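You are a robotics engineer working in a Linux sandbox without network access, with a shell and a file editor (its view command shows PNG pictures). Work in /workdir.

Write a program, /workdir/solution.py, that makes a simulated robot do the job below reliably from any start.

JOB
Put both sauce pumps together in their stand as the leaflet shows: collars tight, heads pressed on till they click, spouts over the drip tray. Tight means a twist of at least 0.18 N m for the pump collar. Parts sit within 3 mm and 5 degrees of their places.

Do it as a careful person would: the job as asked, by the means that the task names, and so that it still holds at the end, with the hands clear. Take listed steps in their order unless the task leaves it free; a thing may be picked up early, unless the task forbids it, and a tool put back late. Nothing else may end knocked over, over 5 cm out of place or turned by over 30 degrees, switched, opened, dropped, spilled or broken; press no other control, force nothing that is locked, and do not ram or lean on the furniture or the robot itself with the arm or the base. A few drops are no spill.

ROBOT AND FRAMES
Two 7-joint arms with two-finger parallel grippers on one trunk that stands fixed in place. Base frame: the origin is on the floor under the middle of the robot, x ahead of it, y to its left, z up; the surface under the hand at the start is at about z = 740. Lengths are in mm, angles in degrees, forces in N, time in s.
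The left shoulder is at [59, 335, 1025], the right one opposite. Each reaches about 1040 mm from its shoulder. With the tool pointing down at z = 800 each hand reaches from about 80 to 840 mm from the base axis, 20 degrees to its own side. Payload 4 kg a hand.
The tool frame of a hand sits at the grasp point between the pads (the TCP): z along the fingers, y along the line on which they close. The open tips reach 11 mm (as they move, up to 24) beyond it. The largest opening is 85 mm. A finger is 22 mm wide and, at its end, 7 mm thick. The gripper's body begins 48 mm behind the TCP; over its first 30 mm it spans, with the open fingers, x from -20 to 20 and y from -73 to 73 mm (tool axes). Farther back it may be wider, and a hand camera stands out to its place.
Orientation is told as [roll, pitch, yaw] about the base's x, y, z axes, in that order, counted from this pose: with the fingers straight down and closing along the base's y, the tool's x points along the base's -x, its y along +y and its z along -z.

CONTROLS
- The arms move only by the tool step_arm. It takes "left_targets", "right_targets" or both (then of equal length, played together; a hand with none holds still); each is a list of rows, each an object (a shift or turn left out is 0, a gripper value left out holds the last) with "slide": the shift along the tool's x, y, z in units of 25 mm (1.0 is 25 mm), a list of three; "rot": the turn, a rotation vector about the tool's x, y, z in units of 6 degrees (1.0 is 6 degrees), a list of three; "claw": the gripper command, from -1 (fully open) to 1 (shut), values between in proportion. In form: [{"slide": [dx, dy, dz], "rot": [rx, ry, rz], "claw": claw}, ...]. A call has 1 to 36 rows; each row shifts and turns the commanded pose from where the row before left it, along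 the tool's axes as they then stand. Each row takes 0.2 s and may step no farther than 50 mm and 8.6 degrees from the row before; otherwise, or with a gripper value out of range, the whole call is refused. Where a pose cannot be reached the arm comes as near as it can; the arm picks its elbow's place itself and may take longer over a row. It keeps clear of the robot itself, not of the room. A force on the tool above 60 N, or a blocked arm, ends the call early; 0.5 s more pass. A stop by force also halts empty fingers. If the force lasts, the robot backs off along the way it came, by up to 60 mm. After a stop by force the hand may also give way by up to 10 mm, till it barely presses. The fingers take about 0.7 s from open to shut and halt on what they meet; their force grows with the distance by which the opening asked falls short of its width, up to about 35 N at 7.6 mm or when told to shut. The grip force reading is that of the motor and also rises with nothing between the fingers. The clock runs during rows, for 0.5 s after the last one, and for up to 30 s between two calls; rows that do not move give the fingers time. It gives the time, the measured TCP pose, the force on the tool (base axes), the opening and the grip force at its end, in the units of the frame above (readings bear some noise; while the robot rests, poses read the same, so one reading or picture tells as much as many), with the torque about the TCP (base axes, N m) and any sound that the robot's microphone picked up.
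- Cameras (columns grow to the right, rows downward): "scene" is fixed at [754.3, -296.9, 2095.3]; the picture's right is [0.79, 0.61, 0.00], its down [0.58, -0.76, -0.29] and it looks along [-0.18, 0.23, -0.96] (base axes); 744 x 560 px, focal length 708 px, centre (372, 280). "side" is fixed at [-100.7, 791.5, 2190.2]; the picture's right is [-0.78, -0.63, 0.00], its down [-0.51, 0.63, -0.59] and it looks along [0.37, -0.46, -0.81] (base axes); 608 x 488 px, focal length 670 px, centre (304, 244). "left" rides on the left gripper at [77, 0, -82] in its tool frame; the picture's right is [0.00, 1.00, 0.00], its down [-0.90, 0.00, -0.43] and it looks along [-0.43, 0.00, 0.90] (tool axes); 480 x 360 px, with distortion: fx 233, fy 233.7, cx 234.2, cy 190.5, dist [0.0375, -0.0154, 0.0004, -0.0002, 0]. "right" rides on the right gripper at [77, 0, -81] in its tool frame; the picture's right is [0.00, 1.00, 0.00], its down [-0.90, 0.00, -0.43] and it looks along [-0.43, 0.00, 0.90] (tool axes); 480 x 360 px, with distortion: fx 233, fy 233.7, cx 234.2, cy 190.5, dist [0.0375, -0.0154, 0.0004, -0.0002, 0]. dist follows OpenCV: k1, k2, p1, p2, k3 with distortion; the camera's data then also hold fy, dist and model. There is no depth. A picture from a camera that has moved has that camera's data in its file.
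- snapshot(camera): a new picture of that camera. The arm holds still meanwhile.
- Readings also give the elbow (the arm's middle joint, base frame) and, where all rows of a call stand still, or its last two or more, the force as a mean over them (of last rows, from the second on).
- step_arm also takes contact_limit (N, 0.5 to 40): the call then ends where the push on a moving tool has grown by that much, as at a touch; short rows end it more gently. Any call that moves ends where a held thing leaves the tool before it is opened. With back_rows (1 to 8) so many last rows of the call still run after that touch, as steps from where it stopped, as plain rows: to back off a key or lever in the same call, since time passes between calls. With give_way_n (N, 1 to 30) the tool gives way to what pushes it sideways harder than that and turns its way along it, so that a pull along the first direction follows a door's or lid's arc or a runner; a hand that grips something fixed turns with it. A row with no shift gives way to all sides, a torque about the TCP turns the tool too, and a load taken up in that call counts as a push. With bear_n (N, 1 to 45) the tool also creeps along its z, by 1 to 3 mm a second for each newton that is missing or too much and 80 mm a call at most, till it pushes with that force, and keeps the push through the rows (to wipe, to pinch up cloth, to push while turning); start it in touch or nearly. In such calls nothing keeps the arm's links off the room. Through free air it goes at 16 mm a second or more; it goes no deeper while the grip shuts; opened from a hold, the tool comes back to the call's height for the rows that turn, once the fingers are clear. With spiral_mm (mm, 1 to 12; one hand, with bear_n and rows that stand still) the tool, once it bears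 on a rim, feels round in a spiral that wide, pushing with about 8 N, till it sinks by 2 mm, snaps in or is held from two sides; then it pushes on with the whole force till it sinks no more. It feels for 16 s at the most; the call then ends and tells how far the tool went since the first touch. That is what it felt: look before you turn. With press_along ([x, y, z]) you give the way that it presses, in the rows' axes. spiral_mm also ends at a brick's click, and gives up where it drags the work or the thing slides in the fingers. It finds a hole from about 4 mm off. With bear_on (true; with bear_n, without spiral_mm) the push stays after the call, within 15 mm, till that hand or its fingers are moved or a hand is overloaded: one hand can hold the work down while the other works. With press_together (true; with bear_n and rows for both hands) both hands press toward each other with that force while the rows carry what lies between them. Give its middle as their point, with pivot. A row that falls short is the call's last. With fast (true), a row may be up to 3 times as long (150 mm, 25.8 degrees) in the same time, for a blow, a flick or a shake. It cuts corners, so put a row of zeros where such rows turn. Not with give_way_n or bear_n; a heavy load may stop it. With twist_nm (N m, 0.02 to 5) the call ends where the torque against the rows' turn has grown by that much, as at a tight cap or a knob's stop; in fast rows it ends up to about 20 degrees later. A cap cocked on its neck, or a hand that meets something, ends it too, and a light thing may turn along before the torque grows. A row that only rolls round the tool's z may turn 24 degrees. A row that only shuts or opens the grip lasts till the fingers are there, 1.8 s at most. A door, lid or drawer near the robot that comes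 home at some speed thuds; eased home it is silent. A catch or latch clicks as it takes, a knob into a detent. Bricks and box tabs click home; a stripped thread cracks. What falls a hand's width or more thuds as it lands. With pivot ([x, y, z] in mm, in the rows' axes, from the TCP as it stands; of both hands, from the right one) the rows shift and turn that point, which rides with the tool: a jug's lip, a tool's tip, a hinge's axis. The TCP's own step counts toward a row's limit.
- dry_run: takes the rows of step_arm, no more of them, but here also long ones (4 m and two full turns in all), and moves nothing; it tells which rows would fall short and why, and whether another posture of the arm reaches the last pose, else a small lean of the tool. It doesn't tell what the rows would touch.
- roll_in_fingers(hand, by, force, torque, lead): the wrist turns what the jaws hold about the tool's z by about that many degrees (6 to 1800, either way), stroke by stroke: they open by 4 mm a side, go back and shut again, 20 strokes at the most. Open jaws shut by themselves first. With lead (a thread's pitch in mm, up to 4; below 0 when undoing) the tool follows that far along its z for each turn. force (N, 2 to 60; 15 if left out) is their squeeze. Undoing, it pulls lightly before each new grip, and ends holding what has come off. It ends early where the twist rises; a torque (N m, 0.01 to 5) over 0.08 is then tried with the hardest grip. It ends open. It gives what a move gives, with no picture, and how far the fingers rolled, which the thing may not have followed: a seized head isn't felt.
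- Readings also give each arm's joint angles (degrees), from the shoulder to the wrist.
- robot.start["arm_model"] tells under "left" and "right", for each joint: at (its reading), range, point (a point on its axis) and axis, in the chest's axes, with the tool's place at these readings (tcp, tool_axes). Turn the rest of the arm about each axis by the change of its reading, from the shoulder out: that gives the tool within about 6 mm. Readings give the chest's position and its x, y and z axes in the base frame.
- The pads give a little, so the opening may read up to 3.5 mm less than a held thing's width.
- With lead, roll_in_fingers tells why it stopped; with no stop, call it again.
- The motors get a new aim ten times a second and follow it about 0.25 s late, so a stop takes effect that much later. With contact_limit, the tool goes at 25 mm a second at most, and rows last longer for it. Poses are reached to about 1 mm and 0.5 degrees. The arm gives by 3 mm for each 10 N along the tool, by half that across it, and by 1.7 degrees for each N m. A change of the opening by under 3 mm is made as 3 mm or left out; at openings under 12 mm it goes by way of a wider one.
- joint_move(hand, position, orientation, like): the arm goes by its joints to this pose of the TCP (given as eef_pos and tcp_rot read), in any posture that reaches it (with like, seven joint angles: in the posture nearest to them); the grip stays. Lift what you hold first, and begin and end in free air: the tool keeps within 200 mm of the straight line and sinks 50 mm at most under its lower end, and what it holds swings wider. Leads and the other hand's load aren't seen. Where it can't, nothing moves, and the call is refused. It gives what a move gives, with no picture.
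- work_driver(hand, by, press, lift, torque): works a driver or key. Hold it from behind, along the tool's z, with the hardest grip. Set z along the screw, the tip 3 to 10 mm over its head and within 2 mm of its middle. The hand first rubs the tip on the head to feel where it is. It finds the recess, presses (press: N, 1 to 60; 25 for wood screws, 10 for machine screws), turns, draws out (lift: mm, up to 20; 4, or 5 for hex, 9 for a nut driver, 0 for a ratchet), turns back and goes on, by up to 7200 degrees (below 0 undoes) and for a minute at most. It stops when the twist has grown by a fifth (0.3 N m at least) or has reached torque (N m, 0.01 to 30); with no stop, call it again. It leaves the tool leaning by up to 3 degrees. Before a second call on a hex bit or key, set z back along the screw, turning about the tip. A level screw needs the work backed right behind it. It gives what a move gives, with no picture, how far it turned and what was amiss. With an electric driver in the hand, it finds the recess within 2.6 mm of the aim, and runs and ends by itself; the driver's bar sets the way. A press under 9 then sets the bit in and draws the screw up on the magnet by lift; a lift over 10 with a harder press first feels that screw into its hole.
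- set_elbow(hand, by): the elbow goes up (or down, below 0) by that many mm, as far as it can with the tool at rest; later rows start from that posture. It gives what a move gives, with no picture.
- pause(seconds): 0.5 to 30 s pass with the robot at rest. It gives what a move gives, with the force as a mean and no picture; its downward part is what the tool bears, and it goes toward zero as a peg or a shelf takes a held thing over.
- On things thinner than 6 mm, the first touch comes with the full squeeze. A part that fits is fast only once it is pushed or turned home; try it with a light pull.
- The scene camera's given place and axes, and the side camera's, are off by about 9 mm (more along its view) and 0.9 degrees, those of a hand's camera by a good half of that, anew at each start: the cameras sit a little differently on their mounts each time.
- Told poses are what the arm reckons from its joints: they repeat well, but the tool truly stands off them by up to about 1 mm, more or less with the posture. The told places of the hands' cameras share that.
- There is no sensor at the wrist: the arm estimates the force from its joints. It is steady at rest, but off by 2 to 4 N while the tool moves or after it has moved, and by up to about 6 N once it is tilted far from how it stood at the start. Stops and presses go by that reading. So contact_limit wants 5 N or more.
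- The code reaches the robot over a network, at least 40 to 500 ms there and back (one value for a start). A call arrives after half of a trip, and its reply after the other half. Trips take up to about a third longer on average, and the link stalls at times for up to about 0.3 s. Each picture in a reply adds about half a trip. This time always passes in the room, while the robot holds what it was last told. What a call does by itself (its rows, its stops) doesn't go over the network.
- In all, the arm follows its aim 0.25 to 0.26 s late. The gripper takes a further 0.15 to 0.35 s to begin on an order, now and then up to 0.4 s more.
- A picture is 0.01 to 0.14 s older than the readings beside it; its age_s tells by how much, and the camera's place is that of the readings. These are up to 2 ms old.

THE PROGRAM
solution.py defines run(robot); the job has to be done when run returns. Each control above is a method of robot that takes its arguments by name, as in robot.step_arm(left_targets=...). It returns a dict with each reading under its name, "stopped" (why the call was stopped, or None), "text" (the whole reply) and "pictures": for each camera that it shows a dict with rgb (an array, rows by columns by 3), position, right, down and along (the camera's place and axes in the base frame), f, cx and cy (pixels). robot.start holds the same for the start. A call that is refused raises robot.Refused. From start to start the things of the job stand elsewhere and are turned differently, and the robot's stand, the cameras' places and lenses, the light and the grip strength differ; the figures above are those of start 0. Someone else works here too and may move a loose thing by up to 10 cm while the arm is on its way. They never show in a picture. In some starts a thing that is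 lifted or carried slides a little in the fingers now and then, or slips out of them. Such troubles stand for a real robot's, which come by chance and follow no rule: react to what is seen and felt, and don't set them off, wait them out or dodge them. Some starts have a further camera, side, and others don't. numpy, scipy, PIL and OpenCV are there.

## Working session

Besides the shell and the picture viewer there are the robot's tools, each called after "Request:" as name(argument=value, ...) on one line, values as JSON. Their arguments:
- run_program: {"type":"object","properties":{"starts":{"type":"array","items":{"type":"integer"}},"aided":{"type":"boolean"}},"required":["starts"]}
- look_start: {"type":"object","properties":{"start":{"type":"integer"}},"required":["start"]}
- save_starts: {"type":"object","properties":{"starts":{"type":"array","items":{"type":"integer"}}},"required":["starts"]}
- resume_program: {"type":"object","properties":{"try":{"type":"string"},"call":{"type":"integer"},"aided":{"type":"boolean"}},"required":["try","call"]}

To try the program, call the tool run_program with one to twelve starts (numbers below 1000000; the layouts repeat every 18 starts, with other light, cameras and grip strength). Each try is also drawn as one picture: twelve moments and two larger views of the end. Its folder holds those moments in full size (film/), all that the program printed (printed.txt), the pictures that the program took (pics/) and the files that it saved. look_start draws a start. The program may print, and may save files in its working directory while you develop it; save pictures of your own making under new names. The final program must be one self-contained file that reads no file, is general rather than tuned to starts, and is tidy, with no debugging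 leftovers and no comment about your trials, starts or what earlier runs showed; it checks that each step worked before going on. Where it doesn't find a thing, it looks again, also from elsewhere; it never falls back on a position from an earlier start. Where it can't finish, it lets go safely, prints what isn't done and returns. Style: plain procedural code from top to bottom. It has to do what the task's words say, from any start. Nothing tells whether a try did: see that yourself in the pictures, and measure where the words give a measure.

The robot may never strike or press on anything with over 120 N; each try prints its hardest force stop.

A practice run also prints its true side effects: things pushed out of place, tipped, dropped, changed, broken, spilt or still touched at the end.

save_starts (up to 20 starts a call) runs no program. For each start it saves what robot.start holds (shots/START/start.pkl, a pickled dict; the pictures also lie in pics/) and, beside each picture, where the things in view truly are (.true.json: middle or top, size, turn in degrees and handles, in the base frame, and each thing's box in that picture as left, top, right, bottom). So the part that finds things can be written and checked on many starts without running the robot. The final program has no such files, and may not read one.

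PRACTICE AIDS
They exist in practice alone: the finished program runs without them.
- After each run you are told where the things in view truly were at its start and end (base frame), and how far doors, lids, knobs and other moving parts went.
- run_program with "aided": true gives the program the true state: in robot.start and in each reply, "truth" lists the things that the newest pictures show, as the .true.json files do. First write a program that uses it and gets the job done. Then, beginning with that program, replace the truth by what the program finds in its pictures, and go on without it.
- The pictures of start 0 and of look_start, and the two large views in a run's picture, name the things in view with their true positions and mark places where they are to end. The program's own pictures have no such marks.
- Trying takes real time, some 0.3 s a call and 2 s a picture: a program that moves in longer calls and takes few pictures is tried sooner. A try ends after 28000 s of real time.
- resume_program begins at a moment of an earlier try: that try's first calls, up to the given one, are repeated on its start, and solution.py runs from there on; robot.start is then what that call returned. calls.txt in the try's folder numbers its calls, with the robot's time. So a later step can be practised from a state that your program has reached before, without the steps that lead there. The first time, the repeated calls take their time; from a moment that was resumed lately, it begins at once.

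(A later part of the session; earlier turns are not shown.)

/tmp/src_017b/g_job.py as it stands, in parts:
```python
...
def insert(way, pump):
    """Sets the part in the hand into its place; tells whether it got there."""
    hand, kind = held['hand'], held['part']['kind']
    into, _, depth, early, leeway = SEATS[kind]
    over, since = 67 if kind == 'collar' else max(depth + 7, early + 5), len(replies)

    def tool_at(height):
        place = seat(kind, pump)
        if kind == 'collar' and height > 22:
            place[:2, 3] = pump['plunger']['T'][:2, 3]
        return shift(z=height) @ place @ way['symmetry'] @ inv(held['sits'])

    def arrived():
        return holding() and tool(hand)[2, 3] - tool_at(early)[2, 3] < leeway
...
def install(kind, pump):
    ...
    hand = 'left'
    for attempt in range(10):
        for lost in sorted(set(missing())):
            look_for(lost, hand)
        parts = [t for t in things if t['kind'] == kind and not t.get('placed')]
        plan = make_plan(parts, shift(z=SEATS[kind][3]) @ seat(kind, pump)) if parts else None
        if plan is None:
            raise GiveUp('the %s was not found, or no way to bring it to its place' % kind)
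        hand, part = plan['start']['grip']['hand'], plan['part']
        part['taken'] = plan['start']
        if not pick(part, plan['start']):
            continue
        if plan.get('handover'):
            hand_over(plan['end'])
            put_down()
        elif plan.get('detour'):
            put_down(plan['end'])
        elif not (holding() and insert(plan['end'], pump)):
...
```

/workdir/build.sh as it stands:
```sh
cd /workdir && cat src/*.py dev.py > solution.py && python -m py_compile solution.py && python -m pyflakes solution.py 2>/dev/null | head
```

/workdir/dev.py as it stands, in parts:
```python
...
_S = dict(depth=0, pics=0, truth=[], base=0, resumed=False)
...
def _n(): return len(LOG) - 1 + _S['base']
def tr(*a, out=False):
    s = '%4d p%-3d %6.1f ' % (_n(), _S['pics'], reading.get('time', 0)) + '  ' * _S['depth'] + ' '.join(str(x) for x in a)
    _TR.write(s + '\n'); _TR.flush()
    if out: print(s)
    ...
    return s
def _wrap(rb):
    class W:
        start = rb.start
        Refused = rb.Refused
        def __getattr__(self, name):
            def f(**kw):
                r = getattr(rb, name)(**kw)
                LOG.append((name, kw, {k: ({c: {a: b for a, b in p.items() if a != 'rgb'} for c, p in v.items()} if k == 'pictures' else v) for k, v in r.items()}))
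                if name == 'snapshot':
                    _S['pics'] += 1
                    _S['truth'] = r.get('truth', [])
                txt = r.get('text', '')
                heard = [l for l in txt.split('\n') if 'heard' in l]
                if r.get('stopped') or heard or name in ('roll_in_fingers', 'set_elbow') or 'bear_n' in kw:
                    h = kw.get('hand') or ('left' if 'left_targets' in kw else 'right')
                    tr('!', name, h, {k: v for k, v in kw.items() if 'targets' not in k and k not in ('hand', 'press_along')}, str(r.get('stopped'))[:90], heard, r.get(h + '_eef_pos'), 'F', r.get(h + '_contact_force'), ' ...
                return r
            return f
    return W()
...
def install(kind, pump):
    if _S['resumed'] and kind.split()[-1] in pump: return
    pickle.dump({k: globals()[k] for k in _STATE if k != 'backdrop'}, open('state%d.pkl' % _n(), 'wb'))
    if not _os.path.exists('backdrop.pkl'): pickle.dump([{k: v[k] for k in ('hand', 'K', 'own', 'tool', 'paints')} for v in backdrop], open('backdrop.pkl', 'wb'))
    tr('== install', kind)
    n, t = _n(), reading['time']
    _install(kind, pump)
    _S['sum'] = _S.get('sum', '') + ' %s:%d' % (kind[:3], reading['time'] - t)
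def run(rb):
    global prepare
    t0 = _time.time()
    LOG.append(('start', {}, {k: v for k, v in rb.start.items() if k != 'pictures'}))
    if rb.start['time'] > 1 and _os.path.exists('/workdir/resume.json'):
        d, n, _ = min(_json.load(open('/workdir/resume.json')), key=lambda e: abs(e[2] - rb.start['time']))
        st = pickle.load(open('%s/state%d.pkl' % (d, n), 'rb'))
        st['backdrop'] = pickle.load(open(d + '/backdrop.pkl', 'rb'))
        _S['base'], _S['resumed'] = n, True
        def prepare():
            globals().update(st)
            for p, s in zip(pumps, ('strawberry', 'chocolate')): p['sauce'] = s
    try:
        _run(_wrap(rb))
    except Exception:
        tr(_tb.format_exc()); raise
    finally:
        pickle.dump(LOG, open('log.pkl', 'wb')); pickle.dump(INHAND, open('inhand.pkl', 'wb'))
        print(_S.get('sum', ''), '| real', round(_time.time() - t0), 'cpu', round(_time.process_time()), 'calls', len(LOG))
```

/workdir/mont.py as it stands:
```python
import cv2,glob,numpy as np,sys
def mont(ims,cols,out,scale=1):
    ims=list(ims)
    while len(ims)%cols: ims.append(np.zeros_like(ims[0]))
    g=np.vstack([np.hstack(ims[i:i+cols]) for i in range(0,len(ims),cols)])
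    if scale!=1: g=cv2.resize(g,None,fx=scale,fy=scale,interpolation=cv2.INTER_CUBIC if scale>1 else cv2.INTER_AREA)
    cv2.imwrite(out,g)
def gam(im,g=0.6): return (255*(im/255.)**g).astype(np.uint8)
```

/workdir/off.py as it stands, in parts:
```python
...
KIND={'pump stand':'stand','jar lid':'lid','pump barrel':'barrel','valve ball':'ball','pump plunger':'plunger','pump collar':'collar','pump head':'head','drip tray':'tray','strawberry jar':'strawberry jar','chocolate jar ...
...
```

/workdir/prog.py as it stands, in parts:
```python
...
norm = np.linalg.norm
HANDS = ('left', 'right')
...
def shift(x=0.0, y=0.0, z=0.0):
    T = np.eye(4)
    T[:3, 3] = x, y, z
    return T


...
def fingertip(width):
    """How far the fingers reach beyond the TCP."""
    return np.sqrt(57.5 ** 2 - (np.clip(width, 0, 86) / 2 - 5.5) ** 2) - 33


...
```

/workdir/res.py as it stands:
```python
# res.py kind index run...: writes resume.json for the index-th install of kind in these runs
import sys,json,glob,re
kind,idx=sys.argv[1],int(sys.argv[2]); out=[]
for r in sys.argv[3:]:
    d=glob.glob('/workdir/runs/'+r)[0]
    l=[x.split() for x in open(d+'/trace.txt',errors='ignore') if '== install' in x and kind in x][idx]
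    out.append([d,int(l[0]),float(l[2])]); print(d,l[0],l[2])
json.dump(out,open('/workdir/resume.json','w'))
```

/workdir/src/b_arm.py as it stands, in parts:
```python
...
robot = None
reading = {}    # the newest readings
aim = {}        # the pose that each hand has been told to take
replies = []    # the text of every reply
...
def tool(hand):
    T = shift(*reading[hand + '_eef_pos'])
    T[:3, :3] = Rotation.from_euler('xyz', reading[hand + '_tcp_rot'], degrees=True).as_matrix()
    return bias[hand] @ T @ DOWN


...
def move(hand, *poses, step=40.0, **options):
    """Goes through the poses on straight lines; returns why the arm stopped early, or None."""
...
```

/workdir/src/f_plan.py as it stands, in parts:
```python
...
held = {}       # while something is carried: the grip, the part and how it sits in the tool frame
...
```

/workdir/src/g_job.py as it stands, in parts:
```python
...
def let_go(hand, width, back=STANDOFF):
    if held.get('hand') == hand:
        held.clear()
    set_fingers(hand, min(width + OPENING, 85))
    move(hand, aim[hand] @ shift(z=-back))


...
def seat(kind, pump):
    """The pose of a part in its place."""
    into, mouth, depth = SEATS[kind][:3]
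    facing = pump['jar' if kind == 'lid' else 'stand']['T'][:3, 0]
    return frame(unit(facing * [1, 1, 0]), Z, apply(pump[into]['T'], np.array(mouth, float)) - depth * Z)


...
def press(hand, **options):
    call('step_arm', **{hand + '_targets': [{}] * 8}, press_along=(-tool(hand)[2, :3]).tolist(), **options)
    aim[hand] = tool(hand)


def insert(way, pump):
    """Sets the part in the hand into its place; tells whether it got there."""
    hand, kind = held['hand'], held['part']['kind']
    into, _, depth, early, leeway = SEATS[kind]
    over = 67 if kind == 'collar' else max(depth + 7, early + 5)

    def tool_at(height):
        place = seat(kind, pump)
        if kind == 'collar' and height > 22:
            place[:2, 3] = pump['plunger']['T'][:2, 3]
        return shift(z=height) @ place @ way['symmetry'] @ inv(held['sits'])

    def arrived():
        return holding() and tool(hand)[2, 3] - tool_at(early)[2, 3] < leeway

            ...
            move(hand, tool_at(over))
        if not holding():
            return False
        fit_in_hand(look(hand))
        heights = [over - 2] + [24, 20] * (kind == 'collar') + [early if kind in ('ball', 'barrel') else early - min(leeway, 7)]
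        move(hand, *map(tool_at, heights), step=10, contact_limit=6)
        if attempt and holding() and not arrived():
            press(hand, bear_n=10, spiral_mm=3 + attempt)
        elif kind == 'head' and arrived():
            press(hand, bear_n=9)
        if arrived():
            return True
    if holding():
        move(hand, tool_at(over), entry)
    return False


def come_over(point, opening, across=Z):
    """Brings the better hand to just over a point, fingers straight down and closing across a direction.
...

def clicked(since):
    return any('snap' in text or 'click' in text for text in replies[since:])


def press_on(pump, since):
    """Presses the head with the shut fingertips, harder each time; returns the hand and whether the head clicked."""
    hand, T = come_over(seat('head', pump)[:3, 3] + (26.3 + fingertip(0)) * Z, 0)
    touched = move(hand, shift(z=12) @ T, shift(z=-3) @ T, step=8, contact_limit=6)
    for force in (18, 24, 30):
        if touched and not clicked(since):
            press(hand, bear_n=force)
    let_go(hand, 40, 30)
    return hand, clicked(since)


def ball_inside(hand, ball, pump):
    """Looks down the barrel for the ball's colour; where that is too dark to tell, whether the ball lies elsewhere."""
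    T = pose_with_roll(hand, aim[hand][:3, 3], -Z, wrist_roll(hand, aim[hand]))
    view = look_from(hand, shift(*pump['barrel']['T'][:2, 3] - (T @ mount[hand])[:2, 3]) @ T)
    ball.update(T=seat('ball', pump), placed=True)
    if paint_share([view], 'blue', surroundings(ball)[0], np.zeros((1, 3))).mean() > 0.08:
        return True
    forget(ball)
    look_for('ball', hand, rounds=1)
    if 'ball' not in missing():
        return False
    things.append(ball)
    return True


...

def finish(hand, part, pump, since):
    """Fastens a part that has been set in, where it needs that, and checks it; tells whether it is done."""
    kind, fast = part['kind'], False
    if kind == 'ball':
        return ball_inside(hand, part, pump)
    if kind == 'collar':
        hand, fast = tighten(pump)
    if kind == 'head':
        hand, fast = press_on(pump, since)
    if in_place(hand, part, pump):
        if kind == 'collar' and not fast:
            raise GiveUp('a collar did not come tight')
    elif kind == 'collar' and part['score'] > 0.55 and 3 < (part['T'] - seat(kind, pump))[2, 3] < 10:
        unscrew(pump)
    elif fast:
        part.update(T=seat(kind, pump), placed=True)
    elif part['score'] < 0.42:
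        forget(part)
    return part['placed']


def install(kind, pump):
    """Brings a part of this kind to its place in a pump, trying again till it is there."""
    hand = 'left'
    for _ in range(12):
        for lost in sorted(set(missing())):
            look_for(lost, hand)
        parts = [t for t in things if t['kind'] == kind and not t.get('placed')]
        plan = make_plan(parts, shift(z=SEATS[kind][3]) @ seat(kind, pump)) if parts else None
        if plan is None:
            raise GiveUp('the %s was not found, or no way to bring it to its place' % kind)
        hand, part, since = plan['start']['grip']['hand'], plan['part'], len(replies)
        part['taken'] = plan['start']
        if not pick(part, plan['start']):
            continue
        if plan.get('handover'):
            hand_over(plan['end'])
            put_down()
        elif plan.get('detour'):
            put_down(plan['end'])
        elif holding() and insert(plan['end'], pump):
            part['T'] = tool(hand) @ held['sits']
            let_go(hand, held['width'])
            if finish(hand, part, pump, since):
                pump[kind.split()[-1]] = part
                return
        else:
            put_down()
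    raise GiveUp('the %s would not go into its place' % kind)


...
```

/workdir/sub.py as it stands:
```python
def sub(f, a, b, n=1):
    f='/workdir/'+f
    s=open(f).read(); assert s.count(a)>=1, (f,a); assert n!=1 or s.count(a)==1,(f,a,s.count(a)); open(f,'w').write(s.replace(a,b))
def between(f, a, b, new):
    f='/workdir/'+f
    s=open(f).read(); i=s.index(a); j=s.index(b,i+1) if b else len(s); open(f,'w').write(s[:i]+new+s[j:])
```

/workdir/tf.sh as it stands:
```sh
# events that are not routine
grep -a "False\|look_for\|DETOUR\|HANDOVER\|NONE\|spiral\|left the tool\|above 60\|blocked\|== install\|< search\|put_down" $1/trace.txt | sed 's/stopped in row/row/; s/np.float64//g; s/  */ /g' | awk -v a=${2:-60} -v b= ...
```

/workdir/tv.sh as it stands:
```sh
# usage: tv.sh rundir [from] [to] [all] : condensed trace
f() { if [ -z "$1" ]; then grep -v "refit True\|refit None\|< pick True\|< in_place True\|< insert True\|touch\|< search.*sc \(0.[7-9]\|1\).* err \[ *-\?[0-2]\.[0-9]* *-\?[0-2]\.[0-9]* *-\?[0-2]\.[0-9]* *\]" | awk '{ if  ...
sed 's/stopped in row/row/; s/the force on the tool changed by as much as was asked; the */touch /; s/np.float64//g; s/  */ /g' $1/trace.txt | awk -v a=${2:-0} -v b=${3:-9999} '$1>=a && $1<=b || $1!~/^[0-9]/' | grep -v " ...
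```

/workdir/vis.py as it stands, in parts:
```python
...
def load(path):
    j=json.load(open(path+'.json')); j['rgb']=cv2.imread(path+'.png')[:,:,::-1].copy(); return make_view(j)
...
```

```bash
cd /workdir && python t29.py 022; for s in 122 124; do echo "== $s"; ./tf.sh runs/022_start$s 60 9999 170; done
```

```text
022_start118 tray@405 dt11 [1 0 2] t2/20
022_start120 
022_start121 
022_start122 DROP pump barrel@141 dt4.0; collar@318 dt7 [ 1 -2 -6] t0/0
022_start123 
022_start124 jar@88 dt9 [-1 -1  6] t2/8; DROP pump head@415 dt3.3
022_start125 
022_start127 
022_start128 
== 122
 131 p43 278.4 == install barrel
 141 p45 292.7 ! step_arm left {} row 10 (left hand): the held thing left the tool; the commanded pose is now the ['heard: thud'] [557.5, 110.5, 978.0] F [1.0, 0.1, -1.4]
 141 p45 295.4 < insert False w 0.0 45.2 
 143 p45 298.5 < put_down None w 42.4 45.2 
 159 p52 325.4 < search barrel [493.8 124.4 759. ] yaw -28 tilt 95.1 sc 0.72 | err [-0.2 1.4 0. ] tyaw -42.0 ttilt 95 cpu 2
 159 p52 325.4 < look_for missing [] cpu 4
 178 p57 364.4 == install barrel
 180 p57 382.0 < make_plan right price 7.4 tilt 90 w 22 HANDOVER at [ 759.2 -309.5 753.5] cpu 12
 208 p61 456.8 < put_down None w 42.8 34.8 
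 364 p96 838.8 == install head
 384 p101 868.6 ! step_arm right {'bear_n': 10, 'spiral_mm': 4} row 8 (right hand): it sank and bears again, or is held from two sides; the com [] [600.5, -58.8, 923.7] F
 393 p102 890.8 == install head
 418 p107 931.5 < refit False head [608.8 44.4 894.5] yaw 105 tilt 0.0 sc 0.29 | err [-24.2 93.4 -0.5] tyaw 105.0 ttilt 0 
 420 p108 935.7 < refit False head [608.8 44.4 894.5] yaw 105 tilt 0.0 sc 0.22 | err [-24.2 93.4 -0.5] tyaw 105.0 ttilt 0 
 423 p109 943.4 < refit False head [608.8 44.4 894.5] yaw 105 tilt 0.0 sc 0.23 | err [-24.2 93.4 -0.5] tyaw 105.0 ttilt 0 
 423 p109 943.4 < in_place False w 53.6 53.2 
 439 p116 973.5 < search head [ 682.3 -125.1 768.9] yaw 117 tilt 20.2 sc 1.00 | err [ 11.3 -144.1 9.9] tyaw -90.0 ttilt 86 
 439 p116 973.5 < look_for missing [] 
 444 p117 985.7 < refit False head [ 682.3 -125.1 768.9] yaw 117 tilt 20.2 sc 0.10 | err [ 11.3 -144.1 9.9] tyaw -90.0 ttilt 86 
 444 p117 985.7 < pick False w 85.2 46.4 
 460 p124 1015.5 < search head [699.5 65.6 758.9] yaw -76 tilt 1.8 sc 0.17 | err [28.5 46.6 -0.1] tyaw -90.0 ttilt 86 cpu 3
 477 p131 1049.3 < search head [660.3 -67. 755. ] yaw 1 tilt 175.5 sc 0.22 | err [-10.7 -86. -4. ] tyaw -90.0 ttilt 86 cpu 4
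 494 p138 1083.9 < search head [717.7 18.7 754.7] yaw 109 tilt 169.6 sc 0.12 | err [46.7 -0.3 -4.3] tyaw -90.0 ttilt 86 cpu 3
 511 p145 1118.0 < search head [407.4 503.2 754.9] yaw -83 tilt 79.3 sc 0.35 | err [-263.6 484.2 -4.1] tyaw -90.0 ttilt 86 
 529 p152 1153.7 < search head [686.6 65.2 758.1] yaw -156 tilt 8.9 sc 0.21 | err [15.6 46.2 -0.9] tyaw -90.0 ttilt 86 cpu 3
 546 p159 1187.8 < search head [ 660. -133.2 757.7] yaw 75 tilt 6.6 sc 0.13 | err [ -11. -152.2 -1.3] tyaw -90.0 ttilt 86 cpu 4
 546 p159 1187.8 < look_for missing ['head'] cpu 24
== 124
 172 p53 329.5 == install ball
 207 p65 386.5 < search {'score': 0, 'edges': 0} 
 223 p72 417.0 < search {'score': 0, 'edges': 0} 
 223 p72 417.0 < look_for missing ['ball'] cpu 3
 223 p72 417.0 == install ball
 259 p84 476.0 < search {'score': 0, 'edges': 0} 
 276 p91 507.1 < search {'score': 0, 'edges': 0} 
 276 p91 507.1 < look_for missing ['ball'] cpu 3
 404 p117 851.0 == install head
 415 p119 868.5 ! step_arm right {} row 6 (right hand): the held thing left the tool; the commanded pose is now the ['heard: thud'] [471.9, -405.8, 961.9] F [-1.4, -0.5, 
 415 p119 870.5 < insert False w 53.5 0.0 
 417 p119 873.5 < put_down None w 53.5 46.8 
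 433 p126 901.4 < search head [ 661.6 -510.8 752.2] yaw 123 tilt 78.6 sc 0.86 | err [-1.4 -1.8 1.2] tyaw 122.0 ttilt 77 
 433 p126 901.4 < look_for missing [] cpu 2
 433 p126 901.4 < make_plan NONE 
```

```bash
cd /workdir && ./tv.sh runs/022_start122 364 425 all | grep -v "refit True\|refit None" ; python - <<'E'
from off import *
L=pickle.load(open('runs/022_start122/log.pkl','rb'))
for i,(n,k,r) in enumerate(L):
    if 405<=i<=418 and n not in('snapshot','dry_run'): 
        h='left' if 'left_targets' in k else 'right'
        print(i,n,h,{a:b for a,b in k.items() if 'targets' not in a},r['time'],r[h+'_eef_pos'],r[h+'_tcp_rot'],r[h+'_contact_force'],r[h+'_width'],[l for l in r['text'].split('\n') if 'heard' in l])
    if 405<=i<=418 and n=='snapshot': print(i,[(q['name'][5:],q['centre'],q['tilt']) for q in r['truth'] if q['name'] in('pump head','pump plunger')])
E
```

```text
 364 p96 838.8 < in_place True w 54.8 54.8 
 364 p96 838.8 == install head
 366 p96 843.3 < make_plan right price 0.6 tilt 0 w 34 at [ 515.3 -395.1 755.3] 
 374 p98 856.1 < pick True w 54.8 33.6 
 376 p99 860.3 in hand moved(tool) [-0.3 0.2 0.7] [ 0.2 0.4 -0.2] w 33.6 head [593.8 -49.2 923. ] yaw 105 tilt 0.5 sc 0.69 | err [ 0.8 -0.2 -1. ] tyaw 105.0 ttilt 0
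 379 p100 863.2 in hand moved(tool) [-0.2 0.1 0.4] [0.2 0.2 0. ] w 33.6 head [634.2 -49. 912.4] yaw 105 tilt 0.5 sc 0.67 | err [ 0.2 -0. -0.6] tyaw 105.0 ttilt 0
 380 p100 863.2 ! step_arm right {'contact_limit': 6} row 4 (right hand): touch [] [602.2, -57.8, 929.0] F [0.3, 2.1, 0.2] w 33.6
 382 p101 866.4 in hand moved(tool) [-0.3 0. 0.4] [ 0.2 -0.3 0. ] w 33.6 head [635.5 -49.5 912.3] yaw 105 tilt 0.2 sc 0.66 | err [ 0.5 -0.5 -0.7] tyaw 105.0 ttilt 1
 383 p101 866.4 ! step_arm right {'contact_limit': 6} row 4 (right hand): touch [] [602.7, -57.8, 929.5] F [1.7, 0.7, 2.0] w 33.6
 384 p101 868.6 ! step_arm right {'bear_n': 10, 'spiral_mm': 4} row 8 (right hand): it sank and bears again, or is held from two sides; the com [] [600.5, -58.8, 923.7] F [1.9, 3.0, 0.4] w 3
 384 p101 876.4 < insert True w 54.8 33.6 
 389 p101 882.6 ! step_arm right {'contact_limit': 6} row 5 (right hand): touch [] [600.8, -59.4, 938.5] F [-0.1, 2.1, 1.3] w 0.0
 390 p101 884.9 ! step_arm right {'bear_n': 18} None ['heard: snap'] [600.8, -59.3, 933.1] F [-2.7, -1.1, 16.7] w 0.0
 393 p102 890.8 < in_place True w 54.8 53.2 
 393 p102 890.8 == install head
 395 p102 895.1 < make_plan left price 1.3 tilt 0 w 34 at [384.3 222.4 766.6] 
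 403 p104 907.5 < pick True w 33.2 53.2 
 405 p105 910.9 in hand moved(tool) [-0.5 0.5 1.5] [-1.3 -0.6 0.7] w 33.2 head [574.1 64.1 938.2] yaw 104 tilt 1.4 sc 0.69 | err [ 0.1 0.1 -0.8] tyaw 105.0 ttilt 2
 408 p106 914.4 in hand moved(tool) [-0.2 -0.1 0.4] [-0.3 0.4 -0.1] w 33.2 head [608. 44.4 913.5] yaw 105 tilt 0.8 sc 0.68 | err [-0. 0.4 -0.5] tyaw 105.0 ttilt 1
 409 p106 914.4 ! step_arm left {'contact_limit': 6} row 4 (left hand): touch c [] [575.1, 34.3, 926.0] F [0.3, 0.5, 3.9] w 33.2
 410 p106 916.6 ! step_arm left {'bear_n': 9} None [] [575.1, 34.2, 924.8] F [-0.6, 1.4, 8.5] w 33.2
 410 p106 918.9 < insert True w 33.2 53.2 
 418 p107 931.5 < refit False head [608.8 44.4 894.5] yaw 105 tilt 0.0 sc 0.29 | err [-24.2 93.4 -0.5] tyaw 105.0 ttilt 0 
 420 p108 935.7 < refit False head [608.8 44.4 894.5] yaw 105 tilt 0.0 sc 0.22 | err [-24.2 93.4 -0.5] tyaw 105.0 ttilt 0 
 423 p109 943.4 < refit False head [608.8 44.4 894.5] yaw 105 tilt 0.0 sc 0.23 | err [-24.2 93.4 -0.5] tyaw 105.0 ttilt 0 
 423 p109 943.4 < in_place False w 53.6 53.2 
 423 p109 943.4 > look_for missing ['head']
405 [('plunger', [574.0, 34.0, 842.0], 0), ('plunger', [598.0, -59.0, 842.0], 0), ('head', [574.0, 64.0, 939.0], 2), ('head', [633.0, -49.0, 895.0], 0)]
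406 step_arm left {} 912.5 [573.7, 34.9, 962.7] [-1.1, 0.5, 150.4] [-1.1, 0.6, 1.3] 33.2 []
407 step_arm left {} 914.4 [573.8, 34.7, 937.5] [-1.1, 0.5, 150.4] [0.4, 0.2, 0.0] 33.2 []
408 [('plunger', [574.0, 34.0, 842.0], 0), ('plunger', [598.0, -59.0, 842.0], 0), ('head', [608.0, 44.0, 914.0], 1), ('head', [633.0, -49.0, 895.0], 0)]
409 step_arm left {'contact_limit': 6} 916.6 [575.1, 34.3, 926.0] [-1.6, -0.1, 150.4] [0.3, 0.5, 3.9] 33.2 []
410 step_arm left {'press_along': [0.0017453283658984315, 0.027921596196491955, 0.9996085925474707], 'bear_n': 9} 918.9 [575.1, 34.2, 924.8] [-1.6, 0.0, 150.4] [-0.6, 1.4, 8.5] 33.2 []
411 step_arm left {} 921.6 [575.0, 34.3, 924.5] [-1.6, -0.1, 150.4] [0.4, 0.5, 3.5] 46.0 []
412 step_arm left {} 923.0 [574.2, 32.8, 975.0] [-1.6, 0.0, 150.4] [-1.1, 0.4, 0.5] 46.0 []
413 step_arm left {} 924.7 [574.2, 32.9, 974.7] [-1.6, -0.1, 150.4] [-1.1, 0.4, 0.5] 0.0 []
414 step_arm left {} 926.2 [574.1, 35.6, 967.1] [-0.1, 0.1, 149.9] [-0.3, 1.5, 1.4] 0.0 []
415 step_arm left {'contact_limit': 6} 928.7 [574.0, 35.4, 928.2] [-0.1, 0.1, 149.9] [0.1, 1.0, 2.9] 0.0 []
416 step_arm left {} 930.4 [574.0, 35.4, 928.6] [-0.1, 0.1, 149.9] [0.0, 1.1, 2.8] 53.6 []
417 step_arm left {} 931.5 [574.3, 35.4, 958.9] [-0.1, 0.1, 149.9] [-0.4, 0.5, -0.1] 53.6 []
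418 [('plunger', [574.0, 34.0, 842.0], 0), ('plunger', [598.0, -59.0, 842.0], 0), ('head', [671.0, 19.0, 759.0], 86), ('head', [633.0, -49.0, 895.0], 0)]
```

View /workdir/runs/022_start124/film.png

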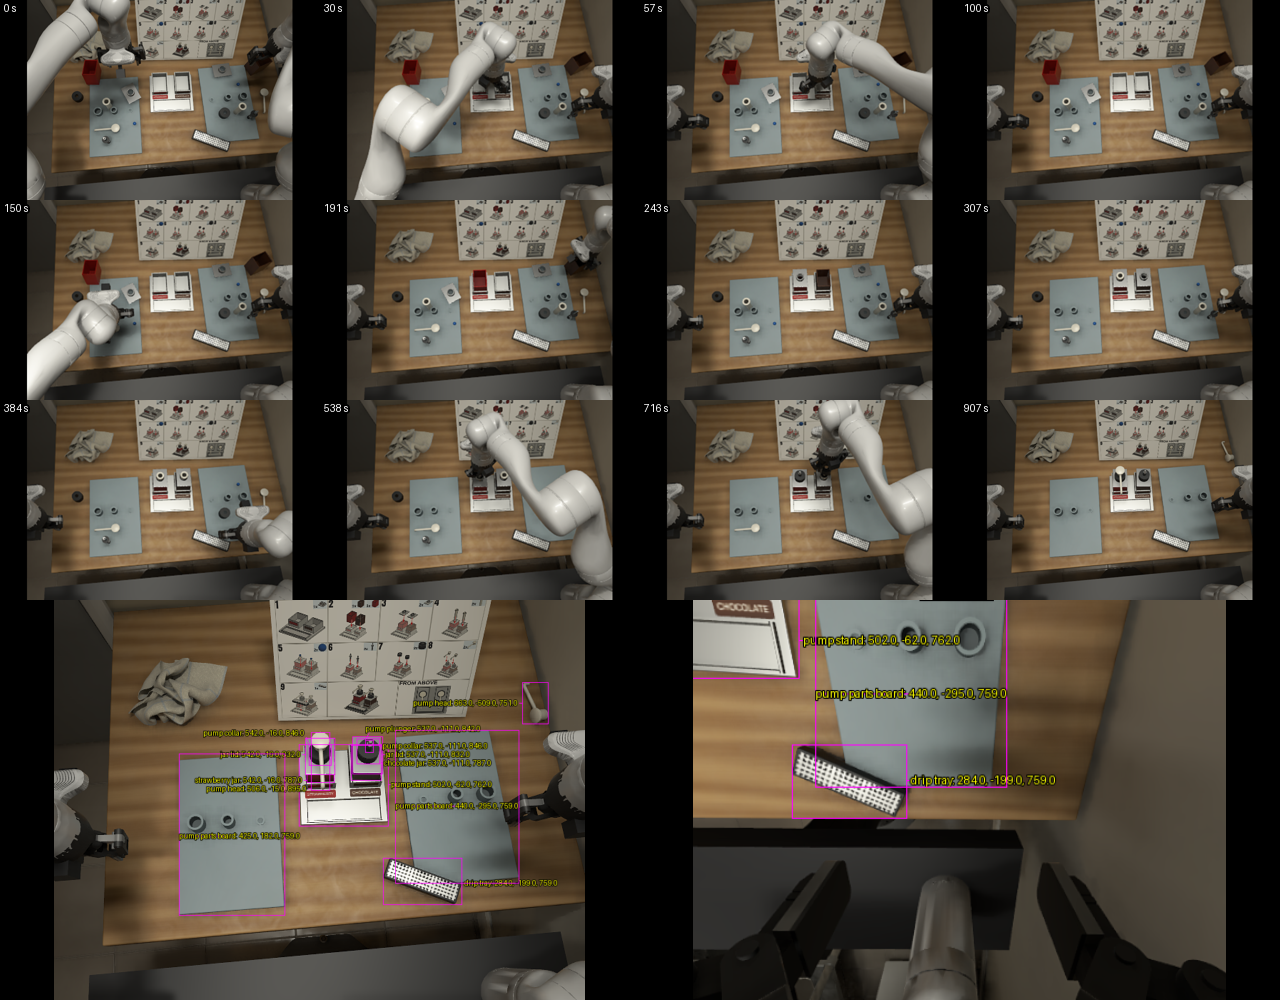

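```bash
cd /workdir
cp dev.py /tmp/dev_plain.py && cat >> dev.py <<'E'
# experiment: click in the grip with a sideways offset, then press with the fingertips
_ins = insert
def _heads(tag, hand):
    robot.snapshot(camera=hand); tr('HEAD', tag, [(q['centre'], q['tilt'], q['yaw']) for q in _S['truth'] if q['name'] == 'pump head' and norm(np.array(q['centre']) - tool(hand)[:3, 3]) < 90])
def insert(way, pump):
    r = _ins(way, pump)
    if r and held['part']['kind'] == 'head':
        h = held['hand']; move(h, aim[h] @ shift(2.0, 0, 0)); press(h, bear_n=18); _heads('gripped', h)
    return r
_po = press_on
def press_on(pump, since):
    h = max(HANDS, key=lambda h: -abs(aim[h][1, 3])); _heads('released', h)
    h, c = _po(pump, len(replies)); _heads('pressed', h)
    return h, True
E
./build.sh; python res.py head 0 017_start111 017_start116 017_start114
```

```text
/workdir/runs/017_start111 339 699.5
/workdir/runs/017_start116 303 627.8
/workdir/runs/017_start114 326 656.0
```

Request:
resume_program(try="017_start114", call=326, aided=true)

```text
start 114: the program ran to its end; ended at 802 s after 92 calls; force stops 0; side effects: none; picture: runs/023_start114/film.png
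truly, at the start (base frame, mm): pump stand middle [511.0, -12.0, 762.0], turned -95.0 degrees; strawberry jar middle [540.0, 271.0, 789.0], turned -167.0 degrees; jar lid middle [556.0, 160.0, 762.0], turned -150.0 degrees; pump barrel middle [297.0, 215.0, 796.0], turned -27.0 degrees; valve ball middle [443.0, 352.0, 747.0], turned 96.0 degrees; pump plunger middle [347.0, 315.0, 801.0], turned 98.0 degrees; chocolate jar middle [556.0, -289.0, 789.0], turned -93.0 degrees; jar lid middle [468.0, -397.0, 752.0], turned -76.0 degrees; pump barrel middle [486.0, -322.0, 796.0], turned -177.0 degrees; valve ball middle [511.0, -215.0, 757.0], turned 8.0 degrees; pump plunger middle [489.0, -262.0, 801.0], turned 15.0 degrees; drip tray middle [313.0, -217.0, 759.0], turned 71.0 degrees; pump collar middle [348.0, 129.0, 760.0], turned 100.0 degrees; pump head middle [401.0, 273.0, 763.0], turned -14.0 degrees; pump collar middle [407.0, -257.0, 763.0], turned -162.0 degrees; pump head middle [604.0, -413.0, 753.0], turned 21.0 degrees
truly, at the end (base frame, mm): pump stand middle [511.0, -12.0, 762.0], turned -95.0 degrees; strawberry jar middle [553.0, 32.0, 787.0], turned -95.0 degrees; jar lid middle [553.0, 32.0, 832.0], turned 84.0 degrees; pump plunger middle [545.0, -65.0, 842.0], turned 63.0 degrees; chocolate jar middle [544.0, -64.0, 787.0], turned -95.0 degrees; jar lid middle [544.0, -65.0, 832.0], turned -96.0 degrees; pump plunger middle [553.0, 32.0, 842.0], turned 35.0 degrees; drip tray middle [456.0, -8.0, 757.0], turned -95.0 degrees; pump collar middle [553.0, 32.0, 846.0], turned 156.0 degrees; pump head middle [509.0, -62.0, 895.0], turned -95.0 degrees; pump collar middle [544.0, -65.0, 846.0], turned -161.0 degrees; pump head middle [517.0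, 35.0, 895.0], turned -94.0 degrees; pump parts board middle [436.0, 239.0, 759.0], turned -94.0 degrees; pump parts board middle [440.0, -245.0, 759.0], turned -90.0 degrees
Both pumps are put together.
 hea:46 hea:48 tra:32 | real 115 cpu 6 calls 93
```

```bash
cd /workdir && grep -a "HEAD\|bear_n" runs/023*/trace.txt | sed 's/  */ /g' | cut -c1-150
```

```text
 343 p4 685.2 ! step_arm right {'bear_n': 9} None [] [554.0, 32.0, 923.9] F [-1.1, -2.4, 8.8] w 33.4
 345 p4 688.4 ! step_arm right {'bear_n': 18} None ['heard: snap'] [555.5, 31.7, 918.6] F [-6.4, -3.8, 16.6] w 33.4
 346 p5 690.5 HEAD gripped [([518.0, 36.0, 898.0], 4, -95.0)]
 349 p6 694.0 HEAD released [([517.0, 35.0, 898.0], 3, -95.0)]
 355 p7 702.7 HEAD pressed [([517.0, 35.0, 895.0], 0, -94.0)]
 374 p12 727.7 ! step_arm left {'bear_n': 9} None [] [545.1, -65.7, 924.0] F [-1.0, 0.2, 8.1] w 33.1
 376 p12 730.8 ! step_arm left {'bear_n': 18} None ['heard: snap'] [545.7, -67.4, 918.4] F [-2.9, 2.1, 14.1] w 33.1
 377 p13 733.0 HEAD gripped [([508.0, -62.0, 896.0], 2, -95.0)]
 380 p14 736.0 HEAD released [([508.0, -62.0, 896.0], 2, -95.0)]
 384 p14 741.6 ! step_arm left {'bear_n': 18} None [] [543.9, -62.3, 932.8] F [-3.7, 4.4, 17.5] w 0.0
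 385 p14 743.7 ! step_arm left {'bear_n': 24} None [] [544.2, -62.4, 932.7] F [-3.6, 5.2, 23.5] w 0.0
 386 p14 745.9 ! step_arm left {'bear_n': 30} None [] [544.4, -62.5, 932.6] F [-4.8, 6.4, 30.3] w 0.0
 389 p15 751.3 HEAD pressed [([509.0, -62.0, 895.0], 1, -95.0)]
```

```bash
cd /workdir && ./tv.sh runs/023_start114 343 392 all | grep -v "refit" | cut -c1-170; python - <<'E'
from off import *
L=pickle.load(open('runs/023_start114/log.pkl','rb'))
for i,(n,k,r) in enumerate(L):
    if 350<=i+326<=355 and n not in('snapshot','dry_run'): 
        h='left' if 'left_targets' in k else 'right'
        print(i+326,n,h,{a:b for a,b in k.items() if 'targets' not in a},r['time'],r[h+'_eef_pos'],r[h+'_tcp_rot'],r[h+'_contact_force'],r[h+'_width'],[l for l in r['text'].split('\n') if 'heard' in l])
E
```

```text
 343 p4 685.2 ! step_arm right {'bear_n': 9} None [] [554.0, 32.0, 923.9] F [-1.1, -2.4, 8.8] w 33.4
 343 p4 687.4 < insert True w 55.1 33.4 
 345 p4 688.4 ! step_arm right {'bear_n': 18} None ['heard: snap'] [555.5, 31.7, 918.6] F [-6.4, -3.8, 16.6] w 33.4
 346 p5 690.5 HEAD gripped [([518.0, 36.0, 898.0], 4, -95.0)]
 349 p6 694.0 HEAD released [([517.0, 35.0, 898.0], 3, -95.0)]
 355 p7 702.7 HEAD pressed [([517.0, 35.0, 895.0], 0, -94.0)]
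 356 p8 702.7 < in_place True w 55.1 53.6 
 356 p8 702.7 == install head
 358 p8 707.0 < make_plan left price 1.5 tilt 0 w 34 at [405.4 289.6 765.3] 
 366 p10 717.8 < pick True w 33.1 53.6 
 369 p11 723.5 in hand moved(tool) [-0.7 0.2 2.7] [-0. 3.2 0. ] w 33.1 head [483.3 -28.3 935.5] yaw -95 tilt 3.2 sc 0.60 | err [-0.7 -0.3 -1.5] tyaw -95.0 ttilt 3
 372 p12 725.9 in hand moved(tool) [-0. 0.1 0.2] [-0.2 0.4 0.1] w 33.1 head [507.5 -59.2 912.6] yaw -95 tilt 0.5 sc 0.59 | err [-0.5 0.8 -1.4] tyaw -95.0 ttilt 0
 373 p12 725.9 ! step_arm left {'contact_limit': 6} row 4 (left hand): touch c [] [544.7, -65.8, 926.0] F [0.1, -0.8, 2.1] w 33.1
 374 p12 727.7 ! step_arm left {'bear_n': 9} None [] [545.1, -65.7, 924.0] F [-1.0, 0.2, 8.1] w 33.1
 374 p12 729.8 < insert True w 33.1 53.6 
 376 p12 730.8 ! step_arm left {'bear_n': 18} None ['heard: snap'] [545.7, -67.4, 918.4] F [-2.9, 2.1, 14.1] w 33.1
 377 p13 733.0 HEAD gripped [([508.0, -62.0, 896.0], 2, -95.0)]
 380 p14 736.0 HEAD released [([508.0, -62.0, 896.0], 2, -95.0)]
 383 p14 739.2 ! step_arm left {'contact_limit': 6} row 6 (left hand): touch c [] [543.4, -62.1, 933.0] F [-0.5, 1.1, 2.1] w 0.0
 384 p14 741.6 ! step_arm left {'bear_n': 18} None [] [543.9, -62.3, 932.8] F [-3.7, 4.4, 17.5] w 0.0
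 385 p14 743.7 ! step_arm left {'bear_n': 24} None [] [544.2, -62.4, 932.7] F [-3.6, 5.2, 23.5] w 0.0
 386 p14 745.9 ! step_arm left {'bear_n': 30} None [] [544.4, -62.5, 932.6] F [-4.8, 6.4, 30.3] w 0.0
 389 p15 751.3 HEAD pressed [([509.0, -62.0, 895.0], 1, -95.0)]
 390 p16 751.3 < in_place True w 53.6 53.6 
 390 p16 751.3 == install tray
 392 p16 755.7 < make_plan right price 14.7 tilt 45 w 41 at [ 311.7 -216.3 758.4] 
350 step_arm right {} 695.8 [556.9, 31.0, 960.8] [0.2, -0.8, 160.6] [-0.4, 0.8, -1.5] 0.0 []
351 step_arm right {} 697.2 [552.1, 33.0, 967.1] [-0.1, 0.0, 156.4] [-1.8, 1.3, -0.5] 0.0 []
352 step_arm right {'contact_limit': 6} 699.5 [551.3, 33.9, 932.3] [-0.2, 0.0, 156.5] [-1.6, 0.2, 4.5] 0.0 []
353 step_arm right {} 701.7 [551.3, 33.8, 932.4] [0.0, 0.0, 156.4] [-2.2, 0.6, -0.3] 53.6 []
354 step_arm right {} 702.7 [551.6, 33.6, 959.7] [-0.1, 0.0, 156.4] [0.8, -0.8, 0.2] 53.6 []
```

```bash
cd /workdir && cp /tmp/dev_plain.py dev.py && rm -f resume.json && python - <<'E'
from sub import *
sub('src/g_job.py',"""        elif kind == 'head' and arrived():
            press(hand, bear_n=9)
        if arrived():
""","""        for force in (18, 24, 30):
            if kind == 'head' and arrived() and not clicked(since):
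                press(hand, bear_n=force)
        if arrived() and (kind != 'head' or clicked(since)):
""")
sub('src/g_job.py',"    over = 67 if kind == 'collar' else max(depth + 7, early + 5)\n","    over, since = 67 if kind == 'collar' else max(depth + 7, early + 5), len(replies)\n")
between('src/g_job.py',"def clicked(since):","def ball_inside(",'''def level(pump):
    """Presses a head square with the flat of the shut fingertips; returns the hand that did so."""
    hand, T = come_over(seat('head', pump)[:3, 3] + (26.3 + fingertip(0)) * Z, 0)
    move(hand, shift(z=10) @ T, T, step=10, contact_limit=6)
    press(hand, bear_n=14)
    let_go(hand, 40, 30)
    return hand


''')
sub('src/g_job.py',"def insert(way, pump):",'''def clicked(since):
    return any('snap' in text or 'click' in text for text in replies[since:])


def insert(way, pump):''')
sub('src/g_job.py',"        hand, fast = press_on(pump, since)\n","        hand, fast = level(pump), True\n")
sub('src/g_job.py',"def finish(hand, part, pump, since):","def finish(hand, part, pump):")
sub('src/g_job.py',"finish(hand, part, pump, since):\n                pump","finish(hand, part, pump):\n                pump")
sub('src/g_job.py',"        hand, part, since = plan['start']['grip']['hand'], plan['part'], len(replies)\n","        hand, part = plan['start']['grip']['hand'], plan['part']\n")
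E
./build.sh; for s in 118 120 121 127 125; do echo "== $s"; ./tf.sh runs/022_start$s 60 9999 140; done; grep -a "aim_spout" runs/022*/trace.txt | sed 's/  */ /g' | cut -c6-150
```

```text
== 118
 169 p53 321.3 == install ball
 204 p65 377.1 < search {'score': 0, 'edges': 0} 
 221 p72 408.9 < search {'score': 0, 'edges': 0} 
 221 p72 408.9 < look_for missing ['ball'] cpu 3
== 120
 191 p58 408.8 == install ball
 226 p70 469.2 < search {'score': 0, 'edges': 0} 
 242 p77 502.3 < search {'score': 0, 'edges': 0} 
 242 p77 502.3 < look_for missing ['ball'] cpu 3
 307 p92 677.0 == install collar
 314 p94 694.1 < refit False collar [ 380.7 -180.6 763.3] yaw -135 tilt 0.0 sc 0.10 | err [-45.3 31.4 0.3] tyaw -89.0 ttilt 0 
 314 p94 694.1 < pick False w 55.1 55.6 
 330 p101 725.9 < search collar [ 425.6 -212.7 763.3] yaw 0 tilt 0.0 sc 0.98 | err [-0.4 -0.7 0.3] tyaw -89.0 ttilt 0 
 330 p101 725.9 < look_for missing [] 
 413 p117 956.0 == install tray
 414 p117 956.0 < make_plan right price 19.1 tilt 0 w 41 DETOUR at [ 309.8 -245.2 758.5] 
 427 p120 985.5 < put_down None w 46.8 54.1 
 433 p121 999.8 < refit False tray [340. 260. 759.5] yaw -120 tilt 0.0 sc 0.14 | err [ 3. 23. 0.5] tyaw 100.0 ttilt 0 
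 433 p121 999.8 < pick False w 54.1 54.1 
 448 p128 1031.7 < search tray [336.3 236.8 759.4] yaw 100 tilt 0.0 sc 0.79 | err [-0.7 -0.2 0.4] tyaw 100.0 ttilt 0 
 448 p128 1031.7 < look_for missing [] cpu 3
== 121
 358 p93 710.2 == install tray
 360 p93 716.8 < make_plan right price 16.5 tilt 0 w 41 DETOUR at [ 376.7 -347.9 758.5] 
 373 p96 743.3 < put_down None w 53.5 54.0 
== 127
 151 p48 287.4 == install barrel
 153 p48 303.8 < make_plan left price 6.4 tilt 90 w 22 HANDOVER at [661.3 153.8 754. ] cpu 12
 177 p52 354.7 < put_down None w 34.8 42.3 
== 125
022_start118/trace.txt: 412 p113 853.9 < aim_spout head [542.8 -5. 894.5] yaw 179 tilt 0.0 sc 0.74 | err [ 0.8 0. -0.5] tyaw 180.0 ttilt 0 
022_start118/trace.txt: 415 p114 857.4 < aim_spout head [445.7 -5.8 894.5] yaw -180 tilt 0.0 sc 0.66 | err [ 0.7 -0.8 -0.5] tyaw -180.0 ttilt 0 
022_start120/trace.txt: 471 p134 1076.1 < aim_spout head [386.2 42. 894.5] yaw -120 tilt 0.0 sc 0.68 | err [ 0.2 -0. -0.5] tyaw -121.0 ttilt 0 
022_start120/trace.txt: 474 p135 1080.1 < aim_spout head [336.3 -41. 894.5] yaw -122 tilt 0.0 sc 0.80 | err [ 0.3 -0. -0.5] tyaw -122.0 ttilt 0 
022_start121/trace.txt: 395 p102 780.6 < aim_spout head [559. -38.1 894.5] yaw -180 tilt 0.0 sc 0.67 | err [ 0. -0.1 -0.5] tyaw -180.0 ttilt 0 
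022_start121/trace.txt: 399 p103 784.8 < aim_spout head [463. -40.1 894.4] yaw -179 tilt 0.0 sc 0.75 | err [ 0. -0.1 -0.6] tyaw -179.0 ttilt 0 
022_start123/trace.txt: 383 p99 790.4 < aim_spout head [492.1 46.7 894.5] yaw -79 tilt 0.0 sc 0.76 | err [ 0.1 0.7 -0.5] tyaw -79.0 ttilt 0 
022_start123/trace.txt: 386 p100 793.6 < aim_spout head [511. -46.7 894.6] yaw -79 tilt 0.0 sc 0.87 | err [-0. 0.3 -0.4] tyaw -79.0 ttilt 0 
022_start125/trace.txt: 383 p99 805.6 < aim_spout head [605.4 -15.7 894.5] yaw 168 tilt 0.0 sc 0.80 | err [ 0.4 0.3 -0.5] tyaw 167.0 ttilt 0 
022_start125/trace.txt: 387 p100 810.1 < aim_spout head [511.4 4.2 894.5] yaw 168 tilt 0.0 sc 0.77 | err [ 0.4 0.2 -0.5] tyaw 168.0 ttilt 0 
022_start127/trace.txt: 410 p104 842.6 < aim_spout head [439. 15.4 894.5] yaw -21 tilt 0.0 sc 0.80 | err [ 0. 0.4 -0.5] tyaw -21.0 ttilt 0 
022_start127/trace.txt: 413 p105 845.8 < aim_spout head [528.9 -19. 894.6] yaw -21 tilt 0.0 sc 0.61 | err [-0.1 1. -0.4] tyaw -21.0 ttilt 0 
022_start128/trace.txt: 380 p99 763.0 < aim_spout head [463.2 58.6 894.5] yaw -100 tilt 0.0 sc 0.76 | err [-0.8 -0.4 -0.5] tyaw -100.0 ttilt 0 
022_start128/trace.txt: 383 p100 766.2 < aim_spout head [447. -34.4 894.5] yaw -101 tilt 0.0 sc 0.82 | err [-0. 0.6 -0.5] tyaw -101.0 ttilt 0 
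```

```bash
cd /workdir && cat > t37.py <<'E'
# natural drops: when, where, and where the thing came to lie
from off import *
for d in sorted(sum([glob.glob('/workdir/runs/%s_*'%a) for a in sys.argv[1:]],[])):
    if not os.path.exists(d+'/log.pkl'): continue
    L=pickle.load(open(d+'/log.pkl','rb')); t0=0; truth=[]; st=None; pend=None; allq=[]
    for i,(n,k,r) in enumerate(L):
        if n=='snapshot':
            truth=r.get('truth',[])
            for q in truth:
                if q['name']=='pump stand': st=np.array(q['centre'])
                if pend and q['name']==pend['name'] and all(o['name']!=q['name'] or norm(np.array(o['centre'])-q['centre'])>6 for o in allq):
                    print(os.path.basename(d),pend['s'],'-> at',np.array(q['centre']).astype(int),'tilt',q['tilt'],'flew %.0f'%norm(np.array(q['centre'])[:2]-pend['p'][:2]),'from stand %.0f'%norm(np.array(q['centre'])[:2]-st[:2])); pend=None
            if not pend: allq+=truth
        elif n!='dry_run' and i:
            for h in HANDS:
                rows=k.get(h+'_targets') or [{}]
                if rows[0].get('claw')==1 and r[h+'_width']>5 and truth:
                    t0=r['time']; p0=np.array(r[h+'_eef_pos']); name=min([q for q in truth if q['name'] in KIND and 'stand' not in q['name']],key=lambda q:norm(np.array(q['centre'])[:2]-p0[:2])-50*('tray' in q['name']))['name']
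                if r.get('stopped') and 'left the tool' in r['stopped'] and h+'_targets' in k:
                    p=np.array(r[h+'_eef_pos']); pend=dict(name=name,p=p,s='%-13s dt %.1f up %3.0f gone %3.0f to stand %3.0f'%(name,r['time']-t0,p[2]-p0[2],norm((p-p0)[:2]),norm(p[:2]-st[:2])))
    if pend: print(os.path.basename(d),pend['s'],'never seen')
E
python t37.py 014 015 016 017 022
```

```text
015_start103 pump barrel   dt 3.1 up 108 gone   1 to stand 291 -> at [525 -96 918] tilt 1 flew 232 from stand 60
015_start106 jar lid       dt 3.5 up 125 gone  39 to stand 205 -> at [ 578 -272  762] tilt 0 flew 19 from stand 223
015_start109 jar lid       dt 3.1 up 125 gone 127 to stand 112 -> at [ 519 -165  762] tilt 0 flew 54 from stand 165
015_start109 pump barrel   dt 1.2 up  30 gone   0 to stand  66 -> at [ 440 -102  763] tilt 87 flew 43 from stand 107
016_start103 jar lid       dt 4.4 up 123 gone  75 to stand 148 -> at [ 554 -200  762] tilt 0 flew 23 from stand 168
016_start106 pump head     dt 3.1 up 172 gone   2 to stand 170 -> at [385  53 753] tilt 0 flew 35 from stand 164
016_start106 pump head     dt 9.6 up 162 gone  84 to stand 226 -> at [442  35 760] tilt 176 flew 114 from stand 114
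016_start109 jar lid       dt 2.9 up 123 gone  60 to stand 179 -> at [504  28 883] tilt 0 flew 208 from stand 39
016_start109 pump plunger  dt 1.3 up  32 gone   1 to stand 243 -> at [419  22 966] tilt 3 flew 264 from stand 68
017_start112 drip tray     dt 5.7 up 168 gone   1 to stand 168 -> at [564 -41 749] tilt 0 flew 51 from stand 194
017_start113 jar lid       dt 1.5 up  30 gone   0 to stand 218 -> at [409  52 885] tilt 0 flew 307 from stand 96
017_start113 drip tray     dt 1.1 up  30 gone   1 to stand 364 -> at [ 339 -259  932] tilt 1 flew 74 from stand 291
022_start122 pump barrel   dt 4.0 up 123 gone 197 to stand 131 -> at [494 123 759] tilt 95 flew 65 from stand 180
022_start124 pump head     dt 3.3 up 185 gone  49 to stand 345 -> at [ 663 -509  751] tilt 77 flew 217 from stand 475
```

```bash
cd /workdir
python - <<'E'
from sub import *
sub('dev.py',"""                r = getattr(rb, name)(**kw)
""","""                r = _forced(rb, kw) if name == 'step_arm' and _S.get('drop') and held else getattr(rb, name)(**kw)
""")
sub('dev.py',"def _wrap(rb):",'''def _forced(rb, kw):
    h = held['hand']; rows = kw.get(h + '_targets')
    if not rows or len(rows) < 6: return rb.step_arm(**kw)
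    k = int(_S['rng'].integers(1, min(len(rows) - 2, 11))); _S['drop'] = False
    r = rb.step_arm(**{h + '_targets': rows[:k] + [dict(rows[k], claw=-1.0)] + rows[k + 1:k + 3]})
    r = dict(r, **rb.step_arm(**{h + '_targets': [{'claw': 1.0}, {}]})); r['stopped'] = 'FORCED: the held thing left the tool'
    return r
_pk = pick
def pick(part, way):
    r = _pk(part, way)
    if r and _os.path.exists('/workdir/force.json') and _S.get('fresh'):
        _S['fresh'] = False
        _S['drop'] = _S['rng'].random() < _json.load(open('/workdir/force.json')).get(part['kind'].split()[-1], 0)
    return r
def _wrap(rb):''')
sub('dev.py',"    n, t = _n(), reading['time']\n","    n, t = _n(), reading['time']; _S['fresh'] = True\n")
sub('dev.py',"    t0 = _time.time()\n","    t0 = _time.time(); _S['rng'] = np.random.default_rng(int(abs(sum(rb.start['left_eef_pos']) + sum(rb.start['right_eef_pos'])) * 10) + int(np.asarray(rb.start['pictures']['scene']['rgb']).sum() % 9973) if 'scene' in rb.start.get('pictures', {}) else 1)\n")
E
echo '{"jar":0.12,"lid":0.4,"barrel":0.4,"ball":0.25,"plunger":0.4,"collar":0.35,"head":0.6,"tray":0.7}' > force.json; ./build.sh
```

```text
(no output)
```

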